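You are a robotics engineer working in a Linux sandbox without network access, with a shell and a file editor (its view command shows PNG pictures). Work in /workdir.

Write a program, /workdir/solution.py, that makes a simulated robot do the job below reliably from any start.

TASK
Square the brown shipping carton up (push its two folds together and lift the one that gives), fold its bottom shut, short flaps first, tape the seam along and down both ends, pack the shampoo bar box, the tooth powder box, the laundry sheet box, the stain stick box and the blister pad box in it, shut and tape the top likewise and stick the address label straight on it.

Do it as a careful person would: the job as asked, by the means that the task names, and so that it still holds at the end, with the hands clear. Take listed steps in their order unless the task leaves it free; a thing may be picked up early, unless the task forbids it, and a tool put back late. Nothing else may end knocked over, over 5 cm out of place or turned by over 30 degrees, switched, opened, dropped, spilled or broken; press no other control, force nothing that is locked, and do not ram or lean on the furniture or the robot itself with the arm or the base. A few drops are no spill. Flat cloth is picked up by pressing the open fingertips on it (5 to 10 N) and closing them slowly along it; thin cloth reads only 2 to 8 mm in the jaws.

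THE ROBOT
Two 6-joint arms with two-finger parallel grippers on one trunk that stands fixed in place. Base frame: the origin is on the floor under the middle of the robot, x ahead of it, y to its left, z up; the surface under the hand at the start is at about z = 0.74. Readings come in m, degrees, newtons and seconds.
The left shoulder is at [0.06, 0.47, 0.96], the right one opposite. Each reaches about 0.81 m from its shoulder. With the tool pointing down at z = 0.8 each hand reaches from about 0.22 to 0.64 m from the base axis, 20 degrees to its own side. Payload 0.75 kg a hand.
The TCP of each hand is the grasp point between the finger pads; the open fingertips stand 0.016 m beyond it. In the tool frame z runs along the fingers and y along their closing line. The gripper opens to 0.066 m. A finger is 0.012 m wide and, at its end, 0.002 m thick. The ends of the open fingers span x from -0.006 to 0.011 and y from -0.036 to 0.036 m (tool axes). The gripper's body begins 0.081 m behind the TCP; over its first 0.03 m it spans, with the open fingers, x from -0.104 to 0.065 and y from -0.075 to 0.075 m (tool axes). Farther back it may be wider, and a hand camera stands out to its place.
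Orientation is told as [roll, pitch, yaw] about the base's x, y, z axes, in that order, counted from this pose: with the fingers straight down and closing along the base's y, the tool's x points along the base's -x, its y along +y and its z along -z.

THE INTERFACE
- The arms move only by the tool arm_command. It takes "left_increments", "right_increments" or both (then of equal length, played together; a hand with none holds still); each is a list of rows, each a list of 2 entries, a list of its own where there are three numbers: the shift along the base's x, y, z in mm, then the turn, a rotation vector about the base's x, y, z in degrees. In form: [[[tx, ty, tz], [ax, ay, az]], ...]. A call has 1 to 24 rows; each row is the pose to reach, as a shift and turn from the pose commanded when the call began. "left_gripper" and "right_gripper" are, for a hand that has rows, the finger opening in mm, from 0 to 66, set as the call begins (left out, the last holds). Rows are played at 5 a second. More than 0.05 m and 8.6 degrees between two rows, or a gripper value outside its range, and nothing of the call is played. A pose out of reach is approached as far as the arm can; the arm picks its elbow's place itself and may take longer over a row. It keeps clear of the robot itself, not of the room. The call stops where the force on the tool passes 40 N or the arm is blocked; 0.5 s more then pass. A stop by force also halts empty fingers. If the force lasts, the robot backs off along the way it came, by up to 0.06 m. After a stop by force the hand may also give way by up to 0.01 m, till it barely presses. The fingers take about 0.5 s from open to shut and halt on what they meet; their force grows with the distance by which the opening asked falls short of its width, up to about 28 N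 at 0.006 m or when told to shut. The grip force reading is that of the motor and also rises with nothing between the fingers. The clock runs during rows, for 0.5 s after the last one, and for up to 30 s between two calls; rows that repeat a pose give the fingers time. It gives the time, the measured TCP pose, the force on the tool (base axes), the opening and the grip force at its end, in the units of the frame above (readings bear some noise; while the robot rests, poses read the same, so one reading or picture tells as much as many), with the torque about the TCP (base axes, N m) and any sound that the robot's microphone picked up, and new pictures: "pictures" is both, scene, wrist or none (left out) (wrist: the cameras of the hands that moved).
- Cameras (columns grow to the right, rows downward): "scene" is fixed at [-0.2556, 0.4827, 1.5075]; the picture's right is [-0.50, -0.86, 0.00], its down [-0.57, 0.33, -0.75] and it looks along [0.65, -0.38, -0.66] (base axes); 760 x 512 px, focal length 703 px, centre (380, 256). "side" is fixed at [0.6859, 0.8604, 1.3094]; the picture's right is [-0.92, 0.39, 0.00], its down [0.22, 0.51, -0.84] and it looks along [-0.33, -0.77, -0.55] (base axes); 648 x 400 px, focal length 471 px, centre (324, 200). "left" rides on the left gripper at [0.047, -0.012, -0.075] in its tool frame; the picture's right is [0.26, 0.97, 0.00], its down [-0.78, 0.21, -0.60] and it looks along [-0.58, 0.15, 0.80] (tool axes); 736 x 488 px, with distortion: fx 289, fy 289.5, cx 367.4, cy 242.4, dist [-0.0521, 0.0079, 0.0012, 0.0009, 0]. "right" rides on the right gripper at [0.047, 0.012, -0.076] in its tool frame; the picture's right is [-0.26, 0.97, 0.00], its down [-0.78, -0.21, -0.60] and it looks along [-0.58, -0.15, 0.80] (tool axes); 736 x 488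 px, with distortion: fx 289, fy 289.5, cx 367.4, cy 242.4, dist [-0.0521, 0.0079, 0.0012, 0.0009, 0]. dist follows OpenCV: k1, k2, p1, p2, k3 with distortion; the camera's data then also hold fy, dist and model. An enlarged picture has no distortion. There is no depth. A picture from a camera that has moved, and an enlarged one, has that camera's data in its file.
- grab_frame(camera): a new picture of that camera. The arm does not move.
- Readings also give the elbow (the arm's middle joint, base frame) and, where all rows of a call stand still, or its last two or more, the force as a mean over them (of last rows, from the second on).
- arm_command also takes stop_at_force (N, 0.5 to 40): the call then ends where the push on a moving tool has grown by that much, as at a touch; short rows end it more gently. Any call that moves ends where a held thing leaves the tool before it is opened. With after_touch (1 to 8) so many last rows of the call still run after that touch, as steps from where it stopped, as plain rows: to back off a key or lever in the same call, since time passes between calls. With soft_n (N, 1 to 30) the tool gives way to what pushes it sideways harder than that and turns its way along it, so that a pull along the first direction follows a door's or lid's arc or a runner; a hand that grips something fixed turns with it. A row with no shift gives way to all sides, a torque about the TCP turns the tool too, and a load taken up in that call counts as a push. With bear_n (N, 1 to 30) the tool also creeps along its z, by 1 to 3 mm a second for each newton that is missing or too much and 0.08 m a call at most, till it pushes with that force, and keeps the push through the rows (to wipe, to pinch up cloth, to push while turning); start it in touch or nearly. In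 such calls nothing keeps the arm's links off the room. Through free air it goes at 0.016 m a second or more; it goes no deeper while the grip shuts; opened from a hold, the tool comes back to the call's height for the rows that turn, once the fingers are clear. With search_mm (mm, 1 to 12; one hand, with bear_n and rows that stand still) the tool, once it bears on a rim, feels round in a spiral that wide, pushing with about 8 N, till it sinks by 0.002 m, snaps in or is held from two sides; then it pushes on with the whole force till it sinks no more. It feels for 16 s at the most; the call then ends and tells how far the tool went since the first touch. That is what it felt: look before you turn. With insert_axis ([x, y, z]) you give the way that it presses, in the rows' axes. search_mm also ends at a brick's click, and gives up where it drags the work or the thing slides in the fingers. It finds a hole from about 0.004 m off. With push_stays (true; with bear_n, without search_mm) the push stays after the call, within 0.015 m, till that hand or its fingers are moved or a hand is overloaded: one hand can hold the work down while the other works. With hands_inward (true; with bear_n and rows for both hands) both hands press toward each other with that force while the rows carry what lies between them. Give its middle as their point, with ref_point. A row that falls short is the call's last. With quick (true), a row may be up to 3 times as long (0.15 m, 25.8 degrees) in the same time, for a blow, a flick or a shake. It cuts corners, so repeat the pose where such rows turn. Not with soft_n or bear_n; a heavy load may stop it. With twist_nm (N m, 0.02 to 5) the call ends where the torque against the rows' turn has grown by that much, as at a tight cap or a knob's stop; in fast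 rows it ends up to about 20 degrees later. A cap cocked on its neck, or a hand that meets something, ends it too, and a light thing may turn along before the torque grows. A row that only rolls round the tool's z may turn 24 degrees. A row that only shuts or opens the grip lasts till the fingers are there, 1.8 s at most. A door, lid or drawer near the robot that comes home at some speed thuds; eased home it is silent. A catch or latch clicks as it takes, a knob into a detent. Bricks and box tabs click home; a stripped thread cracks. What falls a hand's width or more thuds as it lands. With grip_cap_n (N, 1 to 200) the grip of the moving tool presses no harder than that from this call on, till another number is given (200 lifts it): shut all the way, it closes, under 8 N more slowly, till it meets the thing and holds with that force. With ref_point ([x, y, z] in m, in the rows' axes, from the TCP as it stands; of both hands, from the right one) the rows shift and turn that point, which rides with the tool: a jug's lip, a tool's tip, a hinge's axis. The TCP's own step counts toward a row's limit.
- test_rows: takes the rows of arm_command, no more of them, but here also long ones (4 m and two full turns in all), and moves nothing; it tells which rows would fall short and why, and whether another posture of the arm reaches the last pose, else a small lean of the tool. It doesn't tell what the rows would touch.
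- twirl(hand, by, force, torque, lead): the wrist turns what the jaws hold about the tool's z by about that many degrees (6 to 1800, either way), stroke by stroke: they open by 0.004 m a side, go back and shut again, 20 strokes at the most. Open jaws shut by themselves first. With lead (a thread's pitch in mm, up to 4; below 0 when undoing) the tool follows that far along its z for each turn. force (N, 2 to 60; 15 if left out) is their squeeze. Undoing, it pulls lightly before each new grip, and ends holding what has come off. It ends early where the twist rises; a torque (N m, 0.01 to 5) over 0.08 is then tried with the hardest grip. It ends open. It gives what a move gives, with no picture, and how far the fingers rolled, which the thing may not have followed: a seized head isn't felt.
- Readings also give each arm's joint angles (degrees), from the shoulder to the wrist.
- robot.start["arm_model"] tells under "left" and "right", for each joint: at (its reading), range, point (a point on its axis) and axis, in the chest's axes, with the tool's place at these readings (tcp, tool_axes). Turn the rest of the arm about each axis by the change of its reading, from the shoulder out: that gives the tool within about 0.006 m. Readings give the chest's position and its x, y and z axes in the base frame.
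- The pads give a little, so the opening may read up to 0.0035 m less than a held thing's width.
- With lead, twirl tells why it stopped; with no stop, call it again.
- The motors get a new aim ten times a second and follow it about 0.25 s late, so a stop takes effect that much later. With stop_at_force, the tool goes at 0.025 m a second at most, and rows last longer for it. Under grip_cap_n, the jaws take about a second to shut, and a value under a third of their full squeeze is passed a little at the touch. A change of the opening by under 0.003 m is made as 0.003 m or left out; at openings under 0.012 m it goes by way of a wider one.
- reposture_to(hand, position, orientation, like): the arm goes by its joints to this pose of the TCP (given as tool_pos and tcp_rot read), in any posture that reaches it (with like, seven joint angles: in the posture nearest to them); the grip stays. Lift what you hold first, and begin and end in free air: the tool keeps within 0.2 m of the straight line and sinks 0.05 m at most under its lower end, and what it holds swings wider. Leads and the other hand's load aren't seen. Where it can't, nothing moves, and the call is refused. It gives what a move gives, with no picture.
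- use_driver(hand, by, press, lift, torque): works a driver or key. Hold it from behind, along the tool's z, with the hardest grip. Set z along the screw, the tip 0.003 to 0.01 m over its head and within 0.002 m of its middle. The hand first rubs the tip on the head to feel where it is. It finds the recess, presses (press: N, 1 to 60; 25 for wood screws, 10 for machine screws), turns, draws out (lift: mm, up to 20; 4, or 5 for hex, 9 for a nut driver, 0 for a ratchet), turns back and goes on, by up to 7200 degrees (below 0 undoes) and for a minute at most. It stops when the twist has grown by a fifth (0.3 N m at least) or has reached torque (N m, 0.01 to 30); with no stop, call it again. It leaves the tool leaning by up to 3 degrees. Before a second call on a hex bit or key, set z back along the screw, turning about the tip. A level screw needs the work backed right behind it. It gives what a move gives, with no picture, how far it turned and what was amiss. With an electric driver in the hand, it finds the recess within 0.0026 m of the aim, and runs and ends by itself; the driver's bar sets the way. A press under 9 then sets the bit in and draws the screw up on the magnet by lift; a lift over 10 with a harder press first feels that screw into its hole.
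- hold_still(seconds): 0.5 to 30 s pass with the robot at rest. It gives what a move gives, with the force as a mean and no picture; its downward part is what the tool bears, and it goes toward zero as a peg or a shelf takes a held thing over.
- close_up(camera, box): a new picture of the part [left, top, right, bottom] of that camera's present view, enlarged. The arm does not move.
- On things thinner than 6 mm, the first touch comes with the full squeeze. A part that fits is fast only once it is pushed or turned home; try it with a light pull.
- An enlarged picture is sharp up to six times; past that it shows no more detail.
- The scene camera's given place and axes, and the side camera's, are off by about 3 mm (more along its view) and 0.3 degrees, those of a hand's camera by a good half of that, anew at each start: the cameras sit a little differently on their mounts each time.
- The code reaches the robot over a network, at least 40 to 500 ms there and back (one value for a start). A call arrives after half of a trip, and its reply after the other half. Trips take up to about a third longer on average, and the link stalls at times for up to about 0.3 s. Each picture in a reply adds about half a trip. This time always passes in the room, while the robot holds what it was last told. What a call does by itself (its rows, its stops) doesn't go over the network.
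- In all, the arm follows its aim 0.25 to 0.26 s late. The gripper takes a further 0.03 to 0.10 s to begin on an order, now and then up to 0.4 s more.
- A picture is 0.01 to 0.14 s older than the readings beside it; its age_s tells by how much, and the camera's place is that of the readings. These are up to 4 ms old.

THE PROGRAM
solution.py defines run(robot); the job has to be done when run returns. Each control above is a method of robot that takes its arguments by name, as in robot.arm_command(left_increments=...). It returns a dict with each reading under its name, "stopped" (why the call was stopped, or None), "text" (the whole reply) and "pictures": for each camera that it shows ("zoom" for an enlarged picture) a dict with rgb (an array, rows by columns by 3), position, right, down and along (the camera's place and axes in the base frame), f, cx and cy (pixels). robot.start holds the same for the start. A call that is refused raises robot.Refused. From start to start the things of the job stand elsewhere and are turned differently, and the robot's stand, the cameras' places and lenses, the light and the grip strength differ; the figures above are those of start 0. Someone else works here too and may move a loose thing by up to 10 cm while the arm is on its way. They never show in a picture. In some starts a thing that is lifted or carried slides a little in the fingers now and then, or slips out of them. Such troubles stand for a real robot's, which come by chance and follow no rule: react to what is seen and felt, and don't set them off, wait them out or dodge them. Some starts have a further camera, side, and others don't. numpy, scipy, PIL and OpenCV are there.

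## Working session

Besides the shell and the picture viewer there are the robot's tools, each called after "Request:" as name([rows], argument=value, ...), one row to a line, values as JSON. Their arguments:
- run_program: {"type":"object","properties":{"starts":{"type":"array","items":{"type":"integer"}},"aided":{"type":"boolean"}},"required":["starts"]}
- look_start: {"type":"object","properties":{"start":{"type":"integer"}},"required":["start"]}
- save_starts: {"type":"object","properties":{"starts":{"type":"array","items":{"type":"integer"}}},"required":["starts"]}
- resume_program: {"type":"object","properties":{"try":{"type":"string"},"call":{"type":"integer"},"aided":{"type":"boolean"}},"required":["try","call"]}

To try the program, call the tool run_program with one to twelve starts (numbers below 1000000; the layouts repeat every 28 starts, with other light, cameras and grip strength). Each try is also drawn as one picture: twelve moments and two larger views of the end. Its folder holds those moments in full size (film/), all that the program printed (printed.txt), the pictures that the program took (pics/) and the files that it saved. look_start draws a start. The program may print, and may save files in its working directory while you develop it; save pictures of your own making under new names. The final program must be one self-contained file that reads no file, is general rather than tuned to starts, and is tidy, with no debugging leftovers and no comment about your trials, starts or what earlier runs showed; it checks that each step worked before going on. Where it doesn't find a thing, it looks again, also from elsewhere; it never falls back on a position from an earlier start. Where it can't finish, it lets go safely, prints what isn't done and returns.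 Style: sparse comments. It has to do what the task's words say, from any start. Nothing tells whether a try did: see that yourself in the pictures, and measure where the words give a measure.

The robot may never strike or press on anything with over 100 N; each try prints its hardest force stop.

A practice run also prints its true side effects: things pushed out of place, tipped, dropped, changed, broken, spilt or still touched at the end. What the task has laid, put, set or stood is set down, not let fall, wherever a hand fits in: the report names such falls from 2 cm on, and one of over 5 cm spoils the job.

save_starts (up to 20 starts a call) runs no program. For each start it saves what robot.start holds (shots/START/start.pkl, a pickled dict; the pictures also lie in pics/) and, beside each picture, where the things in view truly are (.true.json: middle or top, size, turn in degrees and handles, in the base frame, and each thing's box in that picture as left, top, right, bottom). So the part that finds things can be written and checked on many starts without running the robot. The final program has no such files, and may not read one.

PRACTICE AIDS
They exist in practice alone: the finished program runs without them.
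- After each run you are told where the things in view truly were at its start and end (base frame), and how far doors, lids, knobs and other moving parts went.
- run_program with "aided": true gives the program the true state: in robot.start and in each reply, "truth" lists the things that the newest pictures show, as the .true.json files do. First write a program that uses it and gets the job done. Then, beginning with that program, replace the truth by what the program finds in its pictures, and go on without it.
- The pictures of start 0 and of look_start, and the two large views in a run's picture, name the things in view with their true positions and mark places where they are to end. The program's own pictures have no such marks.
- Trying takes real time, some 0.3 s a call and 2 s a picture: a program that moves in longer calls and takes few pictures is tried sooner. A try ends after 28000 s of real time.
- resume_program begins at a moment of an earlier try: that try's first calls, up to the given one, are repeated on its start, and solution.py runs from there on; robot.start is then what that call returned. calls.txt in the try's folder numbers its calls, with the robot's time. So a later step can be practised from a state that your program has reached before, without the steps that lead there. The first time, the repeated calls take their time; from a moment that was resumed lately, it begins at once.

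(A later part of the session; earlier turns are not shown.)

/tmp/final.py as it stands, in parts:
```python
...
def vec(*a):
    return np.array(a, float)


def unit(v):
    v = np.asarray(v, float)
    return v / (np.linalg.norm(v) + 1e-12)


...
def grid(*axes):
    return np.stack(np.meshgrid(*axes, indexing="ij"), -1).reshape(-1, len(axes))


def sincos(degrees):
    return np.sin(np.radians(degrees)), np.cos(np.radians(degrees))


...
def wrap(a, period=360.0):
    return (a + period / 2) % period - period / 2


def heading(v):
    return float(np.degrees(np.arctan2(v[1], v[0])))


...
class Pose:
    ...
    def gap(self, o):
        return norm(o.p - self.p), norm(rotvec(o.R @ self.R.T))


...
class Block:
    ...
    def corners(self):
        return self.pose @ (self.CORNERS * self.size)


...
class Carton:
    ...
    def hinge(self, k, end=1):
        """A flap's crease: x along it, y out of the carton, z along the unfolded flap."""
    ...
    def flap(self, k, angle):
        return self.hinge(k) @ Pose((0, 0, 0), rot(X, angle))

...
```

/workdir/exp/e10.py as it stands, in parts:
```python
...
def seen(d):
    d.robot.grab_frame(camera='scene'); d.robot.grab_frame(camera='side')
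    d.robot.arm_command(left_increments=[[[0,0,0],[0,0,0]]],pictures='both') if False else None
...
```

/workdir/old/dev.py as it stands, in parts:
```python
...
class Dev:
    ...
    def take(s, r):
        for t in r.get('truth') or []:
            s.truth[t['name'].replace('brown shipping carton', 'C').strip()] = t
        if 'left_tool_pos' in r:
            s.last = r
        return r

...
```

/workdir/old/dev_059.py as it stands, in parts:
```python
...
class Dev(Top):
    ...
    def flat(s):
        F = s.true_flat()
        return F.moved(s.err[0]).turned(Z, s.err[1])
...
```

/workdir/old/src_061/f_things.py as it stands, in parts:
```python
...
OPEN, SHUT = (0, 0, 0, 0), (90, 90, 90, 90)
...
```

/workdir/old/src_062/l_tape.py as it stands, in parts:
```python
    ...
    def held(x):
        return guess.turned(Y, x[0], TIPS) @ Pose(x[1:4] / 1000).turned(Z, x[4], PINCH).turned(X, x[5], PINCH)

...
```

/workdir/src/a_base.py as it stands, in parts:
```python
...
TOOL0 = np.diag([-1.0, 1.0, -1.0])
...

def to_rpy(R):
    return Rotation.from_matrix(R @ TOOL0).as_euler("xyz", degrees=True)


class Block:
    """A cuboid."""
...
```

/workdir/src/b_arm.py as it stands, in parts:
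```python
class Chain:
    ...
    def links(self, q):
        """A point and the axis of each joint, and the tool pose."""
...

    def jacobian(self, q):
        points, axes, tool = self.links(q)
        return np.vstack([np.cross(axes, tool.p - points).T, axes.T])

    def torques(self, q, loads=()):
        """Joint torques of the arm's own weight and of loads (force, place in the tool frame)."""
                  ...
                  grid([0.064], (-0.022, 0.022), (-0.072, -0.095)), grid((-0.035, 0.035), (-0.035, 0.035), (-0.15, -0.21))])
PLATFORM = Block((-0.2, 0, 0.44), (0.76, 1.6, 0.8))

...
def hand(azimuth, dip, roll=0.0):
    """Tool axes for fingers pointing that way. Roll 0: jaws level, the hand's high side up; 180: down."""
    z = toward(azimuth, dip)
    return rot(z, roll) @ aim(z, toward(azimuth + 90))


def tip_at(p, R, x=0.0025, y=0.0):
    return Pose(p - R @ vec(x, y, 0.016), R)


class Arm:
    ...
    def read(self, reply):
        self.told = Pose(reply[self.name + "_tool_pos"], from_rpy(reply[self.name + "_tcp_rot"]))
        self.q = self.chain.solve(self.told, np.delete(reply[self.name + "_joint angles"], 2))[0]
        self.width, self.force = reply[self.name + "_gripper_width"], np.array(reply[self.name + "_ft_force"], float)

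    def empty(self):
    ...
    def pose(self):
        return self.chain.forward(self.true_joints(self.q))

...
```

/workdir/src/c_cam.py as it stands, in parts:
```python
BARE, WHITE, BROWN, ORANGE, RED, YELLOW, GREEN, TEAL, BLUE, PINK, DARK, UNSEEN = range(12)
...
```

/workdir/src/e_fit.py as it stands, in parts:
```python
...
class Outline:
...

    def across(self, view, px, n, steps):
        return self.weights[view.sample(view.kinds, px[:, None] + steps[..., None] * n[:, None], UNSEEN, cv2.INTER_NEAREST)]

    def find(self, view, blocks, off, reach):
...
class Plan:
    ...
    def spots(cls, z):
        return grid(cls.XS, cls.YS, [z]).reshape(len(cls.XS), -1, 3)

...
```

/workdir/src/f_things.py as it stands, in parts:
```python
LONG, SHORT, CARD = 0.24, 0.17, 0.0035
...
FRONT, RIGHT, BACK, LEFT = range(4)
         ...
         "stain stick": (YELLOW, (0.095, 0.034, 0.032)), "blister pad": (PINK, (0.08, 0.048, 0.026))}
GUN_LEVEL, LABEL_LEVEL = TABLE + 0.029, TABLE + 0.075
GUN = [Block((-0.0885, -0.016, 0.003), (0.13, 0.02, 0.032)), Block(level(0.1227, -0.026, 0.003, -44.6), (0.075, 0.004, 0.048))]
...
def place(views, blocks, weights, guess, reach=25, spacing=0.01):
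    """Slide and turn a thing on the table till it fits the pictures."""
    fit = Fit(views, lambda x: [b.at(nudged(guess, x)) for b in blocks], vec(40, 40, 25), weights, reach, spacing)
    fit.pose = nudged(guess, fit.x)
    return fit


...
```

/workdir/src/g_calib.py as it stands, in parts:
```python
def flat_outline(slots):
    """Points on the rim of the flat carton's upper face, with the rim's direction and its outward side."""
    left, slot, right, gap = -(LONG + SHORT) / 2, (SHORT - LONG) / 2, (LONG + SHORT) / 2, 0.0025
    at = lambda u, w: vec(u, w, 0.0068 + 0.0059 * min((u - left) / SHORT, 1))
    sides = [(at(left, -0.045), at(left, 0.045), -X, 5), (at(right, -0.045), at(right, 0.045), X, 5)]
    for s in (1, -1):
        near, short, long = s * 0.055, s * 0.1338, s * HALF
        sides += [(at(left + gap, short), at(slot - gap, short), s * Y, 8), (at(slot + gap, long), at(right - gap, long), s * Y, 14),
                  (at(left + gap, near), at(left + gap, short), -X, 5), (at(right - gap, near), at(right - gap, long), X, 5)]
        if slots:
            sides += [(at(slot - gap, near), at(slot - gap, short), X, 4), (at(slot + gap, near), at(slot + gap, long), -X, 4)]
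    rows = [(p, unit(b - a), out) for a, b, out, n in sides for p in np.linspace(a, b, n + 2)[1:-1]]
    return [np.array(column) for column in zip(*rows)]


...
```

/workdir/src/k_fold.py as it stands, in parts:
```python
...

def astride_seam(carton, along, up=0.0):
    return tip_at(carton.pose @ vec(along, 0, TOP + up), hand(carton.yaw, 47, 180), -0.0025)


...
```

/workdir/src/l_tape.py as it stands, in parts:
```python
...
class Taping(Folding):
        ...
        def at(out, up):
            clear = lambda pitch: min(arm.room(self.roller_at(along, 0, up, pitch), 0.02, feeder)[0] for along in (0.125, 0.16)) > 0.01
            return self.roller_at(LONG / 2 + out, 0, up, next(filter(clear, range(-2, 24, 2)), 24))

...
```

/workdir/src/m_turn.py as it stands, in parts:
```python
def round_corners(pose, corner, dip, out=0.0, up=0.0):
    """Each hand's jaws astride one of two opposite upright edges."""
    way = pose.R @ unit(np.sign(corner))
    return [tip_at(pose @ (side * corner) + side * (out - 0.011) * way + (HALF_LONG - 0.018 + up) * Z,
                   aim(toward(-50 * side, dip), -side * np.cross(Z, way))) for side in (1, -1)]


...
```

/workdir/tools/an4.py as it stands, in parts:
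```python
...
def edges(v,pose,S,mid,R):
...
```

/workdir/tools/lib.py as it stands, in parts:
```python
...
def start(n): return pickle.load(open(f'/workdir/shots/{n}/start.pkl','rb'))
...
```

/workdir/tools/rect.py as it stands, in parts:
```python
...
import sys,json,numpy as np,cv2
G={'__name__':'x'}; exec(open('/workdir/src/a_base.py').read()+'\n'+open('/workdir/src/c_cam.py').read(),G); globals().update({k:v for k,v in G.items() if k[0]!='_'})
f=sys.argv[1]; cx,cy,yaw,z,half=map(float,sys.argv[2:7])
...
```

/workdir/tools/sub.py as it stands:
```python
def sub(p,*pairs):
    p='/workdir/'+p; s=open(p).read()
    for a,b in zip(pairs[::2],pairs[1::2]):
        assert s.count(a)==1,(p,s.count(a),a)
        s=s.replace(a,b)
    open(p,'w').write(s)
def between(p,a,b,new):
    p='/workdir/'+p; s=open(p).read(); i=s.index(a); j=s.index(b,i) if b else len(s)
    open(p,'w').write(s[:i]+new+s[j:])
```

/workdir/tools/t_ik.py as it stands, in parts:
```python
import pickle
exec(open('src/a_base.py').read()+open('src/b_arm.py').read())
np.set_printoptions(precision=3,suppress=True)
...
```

```bash
cd /workdir; cat > /tmp/e2.py <<'E'
exec(open('/workdir/tools/sub.py').read())
sub('src/a_base.py','''def to_rpy(R):
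    return Rotation.from_matrix(R @ TOOL0).as_euler("xyz", degrees=True)


''','')
sub('src/b_arm.py','''    def jacobian(self, q):
        points, axes, tool = self.links(q)
        return np.vstack([np.cross(axes, tool.p - points).T, axes.T])

''','',
'''        self.width, self.force = reply[self.name + "_gripper_width"], np.array(reply[self.name + "_ft_force"], float)
''','''        self.width = reply[self.name + "_gripper_width"]
''')
E
python /tmp/e2.py; cat > tools/wrap.py <<'E'
import ast,glob,io,tokenize,sys
LIM=128
def breaks(src):
    """per line: candidate (col, depth, indent, rank)"""
    out={}; stack=[]; lam=[]
    toks=list(tokenize.generate_tokens(io.StringIO(src).readline))
    for t,nx in zip(toks,toks[1:]):
        if t.type==tokenize.OP and t.string in '([{': stack.append(t.end[1])
        elif t.type==tokenize.OP and t.string in ')]}': stack.pop()
        if not stack or nx.start[0]!=t.end[0]: continue
        if t.string==',' and nx.start[1]>t.end[1]: out.setdefault(t.end[0],[]).append((nx.start[1],len(stack),stack[-1],1))
        if nx.type==tokenize.NAME and nx.string in('for','if'): out.setdefault(t.end[0],[]).append((nx.start[1],len(stack),stack[-1],0 if nx.string=='for' else 0.5))
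    return out
for f in sorted(glob.glob('/workdir/src/*.py')):
    src=open(f).read(); before=ast.dump(ast.parse(src)); skip=set()
    while True:
        L=src.split('\n'); B=breaks(src)
        k=next((k for k,l in enumerate(L) if len(l)>LIM and l not in skip),None)
        if k is None: break
        l=L[k]; c=[(d,r,-col,col,ind) for col,d,ind,r in B.get(k+1,[]) if col<=LIM and ind+len(l)-col<=LIM and col-ind>12 and ind<75 and len(l)-col>8]
        cont=k+1<len(L) and len(L[k+1])-len(L[k+1].lstrip())>len(l)-len(l.lstrip())+4
        if not c or cont or l.rstrip().endswith(':'): skip.add(l); print(f.split('/')[-1],k+1,len(l),l.strip()); continue
        *_,col,ind=min(c); L[k:k+1]=[l[:col].rstrip(),' '*ind+l[col:]]; src='\n'.join(L)
    assert ast.dump(ast.parse(src))==before
    if sys.argv[1:]==['w']: open(f,'w').write(src)
E
cp -r src /tmp/src_before; python tools/wrap.py w
```

```text
b_arm.py 66 130 BODY = np.vstack([grid((-0.018, 0.018), np.linspace(-0.076, 0.076, 5), (-0.075, -0.1)), grid([-0.104], (-0.022, 0.022), [-0.095]),
c_cam.py 7 131 lines = [((0, 0), (0.015, -0.07)), ((-0.05, 0.12), (-0.1, 0.17)), ((0.15, -0.22), (0.22, -0.56)), ((0.33, -0.7), (0.45, -2.9)),
e_fit.py 79 140 """A shape, given as blocks by its parameters, fitted to its silhouettes. Each picture may be a little off and its colours may bleed."""
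f_things.py 5 131 STAGES = OPEN, SHORT_IN, LONG_IN, SPRUNG, SHUT = (0, 0, 0, 0), (0, 56, 0, 56), (30, 80, 30, 80), (52, 87, 52, 87), (90, 90, 90, 90)
f_things.py 7 144 BOXES = {"shampoo bar": (GREEN, (0.07, 0.05, 0.034)), "tooth powder": (TEAL, (0.07, 0.045, 0.036)), "laundry sheet": (BLUE, (0.1, 0.052, 0.03)),
g_calib.py 8 133 sides += [(at(left + gap, short), at(slot - gap, short), s * Y, 8), (at(slot + gap, long), at(right - gap, long), s * Y, 14),
g_calib.py 17 145 """Look across the rim, as far as `reach` pixels, for where the face's colour ends. Gives which points were found, the pixels and normals."""
g_calib.py 45 156 """Fit the joints' zero errors, the cameras' mounts and the flat carton's pose to pictures of it. Also gives the worst picture's share of good edges."""
h_watch.py 107 131 for x, y, z, roll in ((0.33, 0.14, 0.96, -30), (0.27, 0.32, 0.94, -100), (0.47, 0.28, 0.94, -95), (0.52, 0.38, 0.94, 105)):
i_boxes.py 40 137 stays = lambda seen: seen and abs(seen.size[2] - box.size[2]) < 0.003 and np.all(np.array(seen.pose.gap(box.pose)) < (0.015, 12))
i_boxes.py 140 135 """Move the first of these boxes that can be taken to a better place, or else make one easier to take. Gives whether it did."""
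j_square.py 6 129 """The lying carton's two folds, and the hands at them: the left stops the heel, the right hooks the toe, which swings up."""
j_square.py 42 144 return clear and abs(wrap(flat.yaw + 90)) < 9 and abs(flat.p[0] - self.place.p[0]) < 0.035 and -0.03 < flat.p[1] < self.place.p[1] + 0.1
j_square.py 64 169 ease = [np.array([min(arm.ease([pressing(arm, p) for p in way]), 20, 500 * (way[:, 0].min() - max(self.edge.p[0] + 0.01, 0.27))) for way in ends.swapaxes(0, 1)])
j_square.py 94 134 """Push the flat carton's folds together and lift the toe till it opens. Gives the fingertips' distance on the shut carton."""
k_fold.py 3 137 return [tip_at(carton.flap(k, angle) @ vec(0, CARD + out, 0.062) + up * Z, hand(heading(-carton.hinge(k).R[:, 1]), 62, 90), y=-0.016)
k_fold.py 14 144 return [tip_at(carton.flap(k, angle) @ vec(-0.012, CARD + out + 0.005 * sincos(angle)[1], 0.066) + up * Z, hand(carton.yaw + turn, 47, 180))
l_tape.py 41 135 return red[mask == 2].sum() + orange[mask == 1].sum() / 50 - 0.5 * np.sum(((x - (14, 0, 0, 0, 0.5)) / (20, 7, 1.5, 5, 1)) ** 2)
l_tape.py 51 148 """Which of the six stretches of the seam's right half, and whether any of the wall below, are no deeper in colour than the card beside them."""
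l_tape.py 67 138 """The hand's way from the handle up. The gun is drawn back, tips on its nose and turns in the jaws till it lies as it is held."""
l_tape.py 77 146 for drag in [far * way for far in np.arange(0, 0.21, 0.04) for way in (-gun.R[:, 0], unit((arm.chain.shoulder - gun.p) * (1, 1, 0)))]:
l_tape.py 179 138 """Press the roller on the wall and take it from height to height. The flatter the gun, the less the push levers the jaws open."""
m_turn.py 24 174 reached = lambda dip: all(arm.ease(way) > 3 for arm, way in zip(self.arms.values(), zip(*[round_corners(pose(s), corners[k], dip, 0.012, 0.04) for s in (0, 1)])))
m_turn.py 37 143 """Squeeze the carton's ends between the fingertips and roll it on by a quarter turn. They grip only when nearly square to the card."""
```

```bash
cd /workdir; cat > /tmp/e3.py <<'E'
exec(open('/workdir/tools/sub.py').read())
between('src/b_arm.py','BODY = np.vstack','PLATFORM =','''BODY = np.vstack([grid((-0.018, 0.018), np.linspace(-0.076, 0.076, 5), (-0.075, -0.1)),
                  grid([-0.104], (-0.022, 0.022), [-0.095]), grid([-0.113], (-0.022, 0.022), [-0.118]),
                  grid([-0.075], (-0.022, 0.022), (-0.09, -0.138)), grid([0.064], (-0.022, 0.022), (-0.072, -0.095)),
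                  grid((-0.035, 0.035), (-0.035, 0.035), (-0.15, -0.21))])
''')
between('src/c_cam.py','    lines = [((0, 0)','    tree =','''    lines = [((0, 0), (0.015, -0.07)), ((-0.05, 0.12), (-0.1, 0.17)), ((0.15, -0.22), (0.22, -0.56)),
             ((0.33, -0.7), (0.45, -2.9)), ((0.75, -0.1), (1.4, -1.1)), ((0.04, -0.4), (0.12, -2.9)),
             ((-0.24, -0.07), (-1, -0.85)), ((-0.32, 0.13), (-1.9, 0.1)), ((-0.24, 0.3), (-1.2, 0.7)), ((0.2, 0.18), (0.5, 0.3))]
''')
sub('src/e_fit.py','"""A shape, given as blocks by its parameters, fitted to its silhouettes. Each picture may be a little off and its colours may bleed."""',
'"""Blocks, placed by some parameters, fitted to their silhouettes. A picture may be a little off or its colours bleed."""')
between('src/f_things.py','STAGES = ','FLAT = ','''OPEN, SHORT_IN, LONG_IN, SPRUNG, SHUT = (0, 0, 0, 0), (0, 56, 0, 56), (30, 80, 30, 80), (52, 87, 52, 87), (90, 90, 90, 90)
STAGES = OPEN, SHORT_IN, LONG_IN, SPRUNG, SHUT
''')
between('src/f_things.py','BOXES = {','GUN_LEVEL,','''BOXES = {"shampoo bar": (GREEN, (0.07, 0.05, 0.034)), "tooth powder": (TEAL, (0.07, 0.045, 0.036)),
         "laundry sheet": (BLUE, (0.1, 0.052, 0.03)), "stain stick": (YELLOW, (0.095, 0.034, 0.032)),
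         "blister pad": (PINK, (0.08, 0.048, 0.026))}
''')
between('src/g_calib.py','        sides += [(at(left + gap, short)','        if slots:','''        sides += [(at(left + gap, short), at(slot - gap, short), s * Y, 8),
                  (at(slot + gap, long), at(right - gap, long), s * Y, 14),
                  (at(left + gap, near), at(left + gap, short), -X, 5),
                  (at(right - gap, near), at(right - gap, long), X, 5)]
''')
sub('src/g_calib.py','''"""Look across the rim, as far as `reach` pixels, for where the face's colour ends. Gives which points were found, the pixels and normals."""''',
'''"""Look up to `reach` pixels across the rim for where the face's colour ends: the points found, their pixels and normals."""''',
'''"""Fit the joints' zero errors, the cameras' mounts and the flat carton's pose to pictures of it. Also gives the worst picture's share of good edges."""''',
'''"""The flat carton's pose, the joints' zero errors, the cameras' mounts, and the worst picture's share of good edges."""''')
sub('src/h_watch.py','''        for x, y, z, roll in ((0.33, 0.14, 0.96, -30), (0.27, 0.32, 0.94, -100), (0.47, 0.28, 0.94, -95), (0.52, 0.38, 0.94, 105)):
''','''        postures = (0.33, 0.14, 0.96, -30), (0.27, 0.32, 0.94, -100), (0.47, 0.28, 0.94, -95), (0.52, 0.38, 0.94, 105)
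        for x, y, z, roll in postures:
''')
sub('src/i_boxes.py','''        stays = lambda seen: seen and abs(seen.size[2] - box.size[2]) < 0.003 and np.all(np.array(seen.pose.gap(box.pose)) < (0.015, 12))
''','''        def stays(seen):
            return seen and abs(seen.size[2] - box.size[2]) < 0.003 and np.all(np.array(seen.pose.gap(box.pose)) < (0.015, 12))

''','''"""Move the first of these boxes that can be taken to a better place, or else make one easier to take. Gives whether it did."""''',
'''"""Move one of these boxes to a better place, or else make one easier to take. Gives whether it did."""''')
sub('src/j_square.py','''"""The lying carton's two folds, and the hands at them: the left stops the heel, the right hooks the toe, which swings up."""''',
'''"""The lying carton's two folds. The left hand stops the heel, the right hooks the toe, which swings up."""''',
'''        return clear and abs(wrap(flat.yaw + 90)) < 9 and abs(flat.p[0] - self.place.p[0]) < 0.035 and -0.03 < flat.p[1] < self.place.p[1] + 0.1
''','''        near = abs(flat.p[0] - self.place.p[0]) < 0.035 and -0.03 < flat.p[1] < self.place.p[1] + 0.1
        return clear and near and abs(wrap(flat.yaw + 90)) < 9
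''','''"""Push the flat carton's folds together and lift the toe till it opens. Gives the fingertips' distance on the shut carton."""''',
'''"""Push the folds together and lift the toe till the carton opens. Gives the fingertips' distance while it is shut."""''')
between('src/j_square.py','        ease = [np.array([min(arm.ease','        apart = ','''        inland = np.minimum(500 * (ends[..., 0].min(0) - max(self.edge.p[0] + 0.01, 0.27)), 20)
        ease = [np.minimum([arm.ease([pressing(arm, p) for p in way]) for way in ends.swapaxes(0, 1)], inland)
                - 30 * np.abs(spots[:, 1]) for arm in self.arms.values()]
''')
between('src/k_fold.py','    return [tip_at(carton.flap(k, angle) @ vec(0, CARD + out, 0.062)','\n\ndef across','''    return [tip_at(carton.flap(k, angle) @ vec(0, CARD + out, 0.062) + up * Z,
                   hand(heading(-carton.hinge(k).R[:, 1]), 62, 90), y=-0.016) for k in (LEFT, RIGHT)]
''')
between('src/k_fold.py','    return [tip_at(carton.flap(k, angle) @ vec(-0.012','\n\ndef astride','''    return [tip_at(carton.flap(k, angle) @ vec(-0.012, CARD + out + 0.005 * sincos(angle)[1], 0.066) + up * Z,
                   hand(carton.yaw + turn, 47, 180)) for k, turn in ((BACK, -8), (FRONT, 168))]
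''')
sub('src/l_tape.py','''        return red[mask == 2].sum() + orange[mask == 1].sum() / 50 - 0.5 * np.sum(((x - (14, 0, 0, 0, 0.5)) / (20, 7, 1.5, 5, 1)) ** 2)
''','''        unlikely = 0.5 * np.sum(((x - (14, 0, 0, 0, 0.5)) / (20, 7, 1.5, 5, 1)) ** 2)
        return red[mask == 2].sum() + orange[mask == 1].sum() / 50 - unlikely
''','''"""Which of the six stretches of the seam's right half, and whether any of the wall below, are no deeper in colour than the card beside them."""''',
'''"""Which of six stretches of the seam's right half, and the wall below, are no deeper in colour than the card beside them."""''',
'''"""The hand's way from the handle up. The gun is drawn back, tips on its nose and turns in the jaws till it lies as it is held."""''',
'''"""The hand's way from the handle up. The gun is drawn back, tips on its nose and turns in the jaws till it hangs."""''',
'''            for drag in [far * way for far in np.arange(0, 0.21, 0.04) for way in (-gun.R[:, 0], unit((arm.chain.shoulder - gun.p) * (1, 1, 0)))]:
''','''            ways = -gun.R[:, 0], unit((arm.chain.shoulder - gun.p) * (1, 1, 0))
            for drag in [far * way for far in np.arange(0, 0.21, 0.04) for way in ways]:
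''','''"""Press the roller on the wall and take it from height to height. The flatter the gun, the less the push levers the jaws open."""''',
'''"""Roll along the wall from height to height. The flatter the gun, the less the push levers the jaws open."""''')
sub('src/m_turn.py','''            reached = lambda dip: all(arm.ease(way) > 3 for arm, way in zip(self.arms.values(), zip(*[round_corners(pose(s), corners[k], dip, 0.012, 0.04) for s in (0, 1)])))
''','''            ways = lambda dip: zip(*[round_corners(pose(s), corners[k], dip, 0.012, 0.04) for s in (0, 1)])
            reached = lambda dip: all(arm.ease(way) > 3 for arm, way in zip(self.arms.values(), ways(dip)))
''','''"""Squeeze the carton's ends between the fingertips and roll it on by a quarter turn. They grip only when nearly square to the card."""''',
'''"""Squeeze the carton's ends and roll it on by a quarter turn. Fingertips grip only when nearly square to the card."""''')
E
python /tmp/e3.py; python tools/wrap.py w; diff -r /tmp/src_before src | grep '^>' | grep -v '"""' | head -150 | cut -c3-
```

```text
l_tape.py 52 129 """Which of six stretches of the seam's right half, and the wall below, are no deeper in colour than the card beside them."""
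        forces = [(1, -7.8 * Z, (points[1] + points[2]) / 2), (2, -8.8 * Z, (points[2] + points[4]) / 2),
                  (5, -7.8 * Z, tool @ vec(0, 0, -0.1))]
BODY = np.vstack([grid((-0.018, 0.018), np.linspace(-0.076, 0.076, 5), (-0.075, -0.1)),
                  grid([-0.104], (-0.022, 0.022), [-0.095]), grid([-0.113], (-0.022, 0.022), [-0.118]),
                  grid([-0.075], (-0.022, 0.022), (-0.09, -0.138)), grid([0.064], (-0.022, 0.022), (-0.072, -0.095)),
                  grid((-0.035, 0.035), (-0.035, 0.035), (-0.15, -0.21))])
        return next((p for p in (pose.moved(d * way) for d in np.arange(0, 0.2, 0.01))
                     if self.chain.solve(p)[1] > margin), pose)
        finger = np.array([(0.002 + sx * x, self.width / 2 + dy, z) for sx in (-1, 1) for x, y, z in shape
                           for dy in (-0.003, y)])
        points = np.vstack([np.linspace(joints[4], joints[2], 6),
                            pose @ np.vstack([BODY, fingers(jaws), *[b.corners() for b in self.held]])])
    lines = [((0, 0), (0.015, -0.07)), ((-0.05, 0.12), (-0.1, 0.17)), ((0.15, -0.22), (0.22, -0.56)),
             ((0.33, -0.7), (0.45, -2.9)), ((0.75, -0.1), (1.4, -1.1)), ((0.04, -0.4), (0.12, -2.9)),
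             ((-0.24, -0.07), (-1, -0.85)), ((-0.32, 0.13), (-1.9, 0.1)), ((-0.24, 0.3), (-1.2, 0.7)),
             ((0.2, 0.18), (0.5, 0.3))]
        self.told = Pose(picture["position"],
                         Rotation.from_matrix(np.column_stack([picture[k] for k in ("right", "down", "along")])).as_matrix())
                call[arm.name + "_increments"] = [[(1000 * (p.p - arm.sent.p)).tolist(), rotvec(p.R @ arm.sent.R.T).tolist()]
                                                  for p in poses]
        half = int((max(np.linalg.norm(b.corners()[:, :2], axis=1).max()
                        for b in blocks + [setting or blocks[0]]) + 0.012) / cls.CELL) + 1
        i, j = (np.clip(np.rint((points[..., k] - axis[0]) / cls.CELL).astype(int), 0, len(axis) - 1)
                for k, axis in enumerate((cls.XS, cls.YS)))
OPEN, SHORT_IN, LONG_IN, SPRUNG, SHUT = (0, 0, 0, 0), (0, 56, 0, 56), (30, 80, 30, 80), (52, 87, 52, 87), (90, 90, 90, 90)
STAGES = OPEN, SHORT_IN, LONG_IN, SPRUNG, SHUT
BOXES = {"shampoo bar": (GREEN, (0.07, 0.05, 0.034)), "tooth powder": (TEAL, (0.07, 0.045, 0.036)),
         "laundry sheet": (BLUE, (0.1, 0.052, 0.03)), "stain stick": (YELLOW, (0.095, 0.034, 0.032)),
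         "blister pad": (PINK, (0.08, 0.048, 0.026))}
GUN_HULL = [Block((-0.0885, -0.016, 0), (0.13, 0.024, 0.044)), Block((0.0356, 0, 0), (0.1, 0.12, 0.058)),
            Block((0.12, -0.028, 0), (0.07, 0.07, 0.058))]
GUN_RESTS = [Pose((0, 0, z), rot(Y, -pitch) @ rot(X, roll))
             for roll, pitch, z in ((0, 0, 0), (180, 0, 0), (-90, 21, 0.019), (90, 7, 0.015))]
                spots = pose @ grid(-0.035 + np.linspace(-0.012, 0.012, 25), np.r_[-0.12:-0.06:8j, 0.06:0.12:8j],
                                    [0.012]).reshape(25, -1, 3)
                yield from (fitted(size, level(x, y, TABLE + size[2] / 2, yaw + turn))
                            for turn in ((0, 90) if size[2] == c else (0,)))
        rim = np.vstack([grid(np.linspace(-0.015, 0.07, 8), (-0.05, 0.05), [0]),
                         grid([0.072], np.linspace(-0.04, 0.04, 8), [0])])
    edge = max((level(x, 0, TABLE, yaw) for x in np.arange(0.14, 0.4, 0.004) for yaw in range(-12, 13)),
               key=lambda e: Plan.read(front, e @ line).sum())
    ends = np.median(Plan.read(cv2.dilate(rims(1, -1), np.ones((1, 5))),
                               edge @ grid(np.arange(0.02, 0.45, 0.008), ys, [0])).reshape(-1, len(ys)), 0)
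                plates.append(Block((0, 0, FLAP / 2), (length - 0.005, CARD,
                                                       FLAP)).at(self.hinge(k, end) @ Pose((0, CARD / 2, 0), rot(X, angle))))
        fit = Fit(views, lambda x: make(x).blocks(), np.r_[30, 30, 15, skew, np.zeros(4) + flaps], CARDBOARD, 25, 0.015,
                  foot=0.15)
        scores = [sum(CARDBOARD[v.kinds_at(shifts[:, None] + guess.pose.p + points @ rot(Z, turn).T)].sum(1) for v in views)
                  for turn in turns]
        sides += [(at(left + gap, short), at(slot - gap, short), s * Y, 8),
                  (at(slot + gap, long), at(right - gap, long), s * Y, 14),
                  (at(left + gap, near), at(left + gap, short), -X, 5),
                  (at(right - gap, near), at(right - gap, long), X, 5)]
        return dict(zip(arms, x[3:15].reshape(2, 6))), {name: Pose(y[:3] / 1000, from_rotvec(y[3:]))
                                                        for name, y in zip(names, x[15:].reshape(-1, 6))}
        return [(v.told if q is None else arms[v.name].chain.forward(q + offsets[v.name]) @ v.mount) @ mounts[v.name]
                for v, q in zip(views, bent)]
        seen = [flat_edges(v, camera, pose @ points, along @ pose.R.T, outward @ pose.R.T, reach)
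                for v, camera in zip(views, cameras(x))]
    return nudged(flat, x), *parts(x), min(np.sum(np.abs(r) < 1.5) / len(points)
                                           for v, r in zip(views, misses(x)) if v.name in arms)
        self.flat = self.watch(self.flat.p if self.flat else vec(0.42, 0, TABLE), find_flat, "the flat carton",
                               offset=(-0.06, 0.22, 0.26), half=0.3)
        watch = lambda at, find: self.watch(at.p, lambda views: find(self.past_carton(views)), "the tape gun", ["right"],
                                            (-0.1, 0.02, 0.22), 0.2)
        postures = (0.33, 0.14, 0.96, -30), (0.27, 0.32, 0.94, -100), (0.47, 0.28, 0.94, -95), (0.52, 0.38, 0.94, 105)
        for x, y, z, roll in postures:
        fit = next((fit for fit in (calibrate(views, self.arms, self.flat, reach) for reach in (45, 70, 30))
                    if fit[3] > 0.25), None)
        def stays(seen):
            return seen and abs(seen.size[2] - box.size[2]) < 0.003 and np.all(np.array(seen.pose.gap(box.pose)) < (0.015, 12))

            others = [other for other in self.boxes
                      if other != name and lane.distance(footprint(self.boxes[other])).min() < 0.03 * (not far)]
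        return tip_at(self.toe + self.arc(angle) - self.arc(2) + along * self.way + up * Z, hand(self.yaw + 180, dip, 90),
                      y=-self.JAWS / 2)
        y = next((y for y in np.arange(max(x - 0.41, 0) / 2, 0.1, 0.01)
                  if min(b.distance(vec(x, y, GUN_LEVEL)) for b in gun) > 0.168), 0.1)
        near = abs(flat.p[0] - self.place.p[0]) < 0.035 and -0.03 < flat.p[1] < self.place.p[1] + 0.1
        return clear and near and abs(wrap(flat.yaw + 90)) < 9
        inland = np.minimum(500 * (ends[..., 0].min(0) - max(self.edge.p[0] + 0.01, 0.27)), 20)
        ease = [np.minimum([arm.ease([pressing(arm, p) for p in way]) for way in ends.swapaxes(0, 1)], inland)
        pinches = [Pose((along, CARD / 2, FLAP - 0.016), rot(Y, lean) @ aim(-Z, -Y))
                   for along, lean in ((0, 30), (0, 40), (0.015, 45), (0.03, 50))]
        paths = [[pose.moved(0.05 * bulge ** 0.5 * Z).turned(Z, -twist * bulge) for pose, bulge in arch]
                 for twist in (0, 7, 14, 21)]
    return [tip_at(carton.flap(k, angle) @ vec(0, CARD + out, 0.062) + up * Z,
                   hand(heading(-carton.hinge(k).R[:, 1]), 62, 90), y=-0.016) for k in (LEFT, RIGHT)]
    return [tip_at(carton.flap(k, angle) @ vec(-0.012, CARD + out + 0.005 * sincos(angle)[1], 0.066) + up * Z,
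                   hand(carton.yaw + turn, 47, 180)) for k, turn in ((BACK, -8), (FRONT, 168))]
        at = lambda angle, **where: on_short_flaps(tube.but(corner=np.interp(angle, [15, 60], [tube.corner, 88])),
                                                   angle, **where)
        self.move([astride_seam(carton, *key) for key in ((-0.04, 0.006), (-0.08, 0.006), (-0.08, 0))], grip={"left": 50},
                  speed=0.05)
        self.swing(right=self.facing(self.right, carton.pose.p + (-0.06, -0.28, 0.21), carton.pose.p),
                   grip={"right": 66}, rest=1)
        weigh((range(DARK), -1), ([RED], 1), ([PINK], 0.5),
              ([DARK], -0.1)), weigh((range(DARK), -1), ([ORANGE], 1), ([BROWN], 0.5), ([RED, PINK], 0))))
            cv2.fillConvexPoly(mask, cv2.convexHull(((view.project(tool @ held(x) @ points) - 1) * 16 / 3).astype(np.int32)),
                               k, shift=4)
        unlikely = 0.5 * np.sum(((x - (14, 0, 0, 0, 0.5)) / (20, 7, 1.5, 5, 1)) ** 2)
        return red[mask == 2].sum() + orange[mask == 1].sum() / 50 - unlikely
            ways = -gun.R[:, 0], unit((arm.chain.shoulder - gun.p) * (1, 1, 0))
            for drag in [far * way for far in np.arange(0, 0.21, 0.04) for way in ways]:
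        self.move(right=[start.blend(end, s).moved(0.04 * np.sin(np.pi * s) * Z) @ middle.inv()
                         for s in np.linspace(0, 1, 13)[1:]])
        return gun_at(self.carton.pose @ vec(along, across, TOP + up), self.carton.yaw,
                      pitch) @ (self.grip @ Pose((0, 0, 0)).turned(Z, nod, PINCH)).inv()
            clear = lambda pitch: min(arm.room(self.roller_at(along, 0, up, pitch), 0.02, feeder)[0]
                                      for along in (0.125, 0.16)) > 0.01
            ways = lambda dip: zip(*[round_corners(pose(s), corners[k], dip, 0.012, 0.04) for s in (0, 1)])
            reached = lambda dip: all(arm.ease(way) > 3 for arm, way in zip(self.arms.values(), ways(dip)))
            return [(pose @ tip_at(vec(side * (LONG / 2 + CARD + out), 0.049, spot),
                                   hand(90 + 90 * side, dip, 180))).moved(up * Z) for side in (-1, 1)]
    return carton.pose @ pose.moved((along, -(low[1] + high[1]) / 2,
                                     floor - Block(pose, box.size).corners()[:, 2].min())) @ grip
            overs = [mouth.moved(0.115 * Z).turned(side, -lean).moved(-0.0012 * lean * way * (end > 0))
                     for lean in range(0, 25, 4)]
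            poses = [grasp, grasp.moved(-0.035 * way), grasp.moved(0.1 * Z - 0.035 * way), spot @ by_label(turn, 25, 0.07),
                     spot @ by_label(turn, 20, 0, 0.1)]
            worth = min(arm.ease(poses), 15,
                        *(1000 * arm.room(p, 0.03, blocks)[0] for p in poses[:2])) - 0.1 * abs(yaw) - 0.3 * dip
                self.move(**{arm.name: arm.goal.moved((TABLE + 0.03 - arm.goal.p[2]) * Z)}, speed=0.025, may_stop=True,
                          stop_at_force=20)
```

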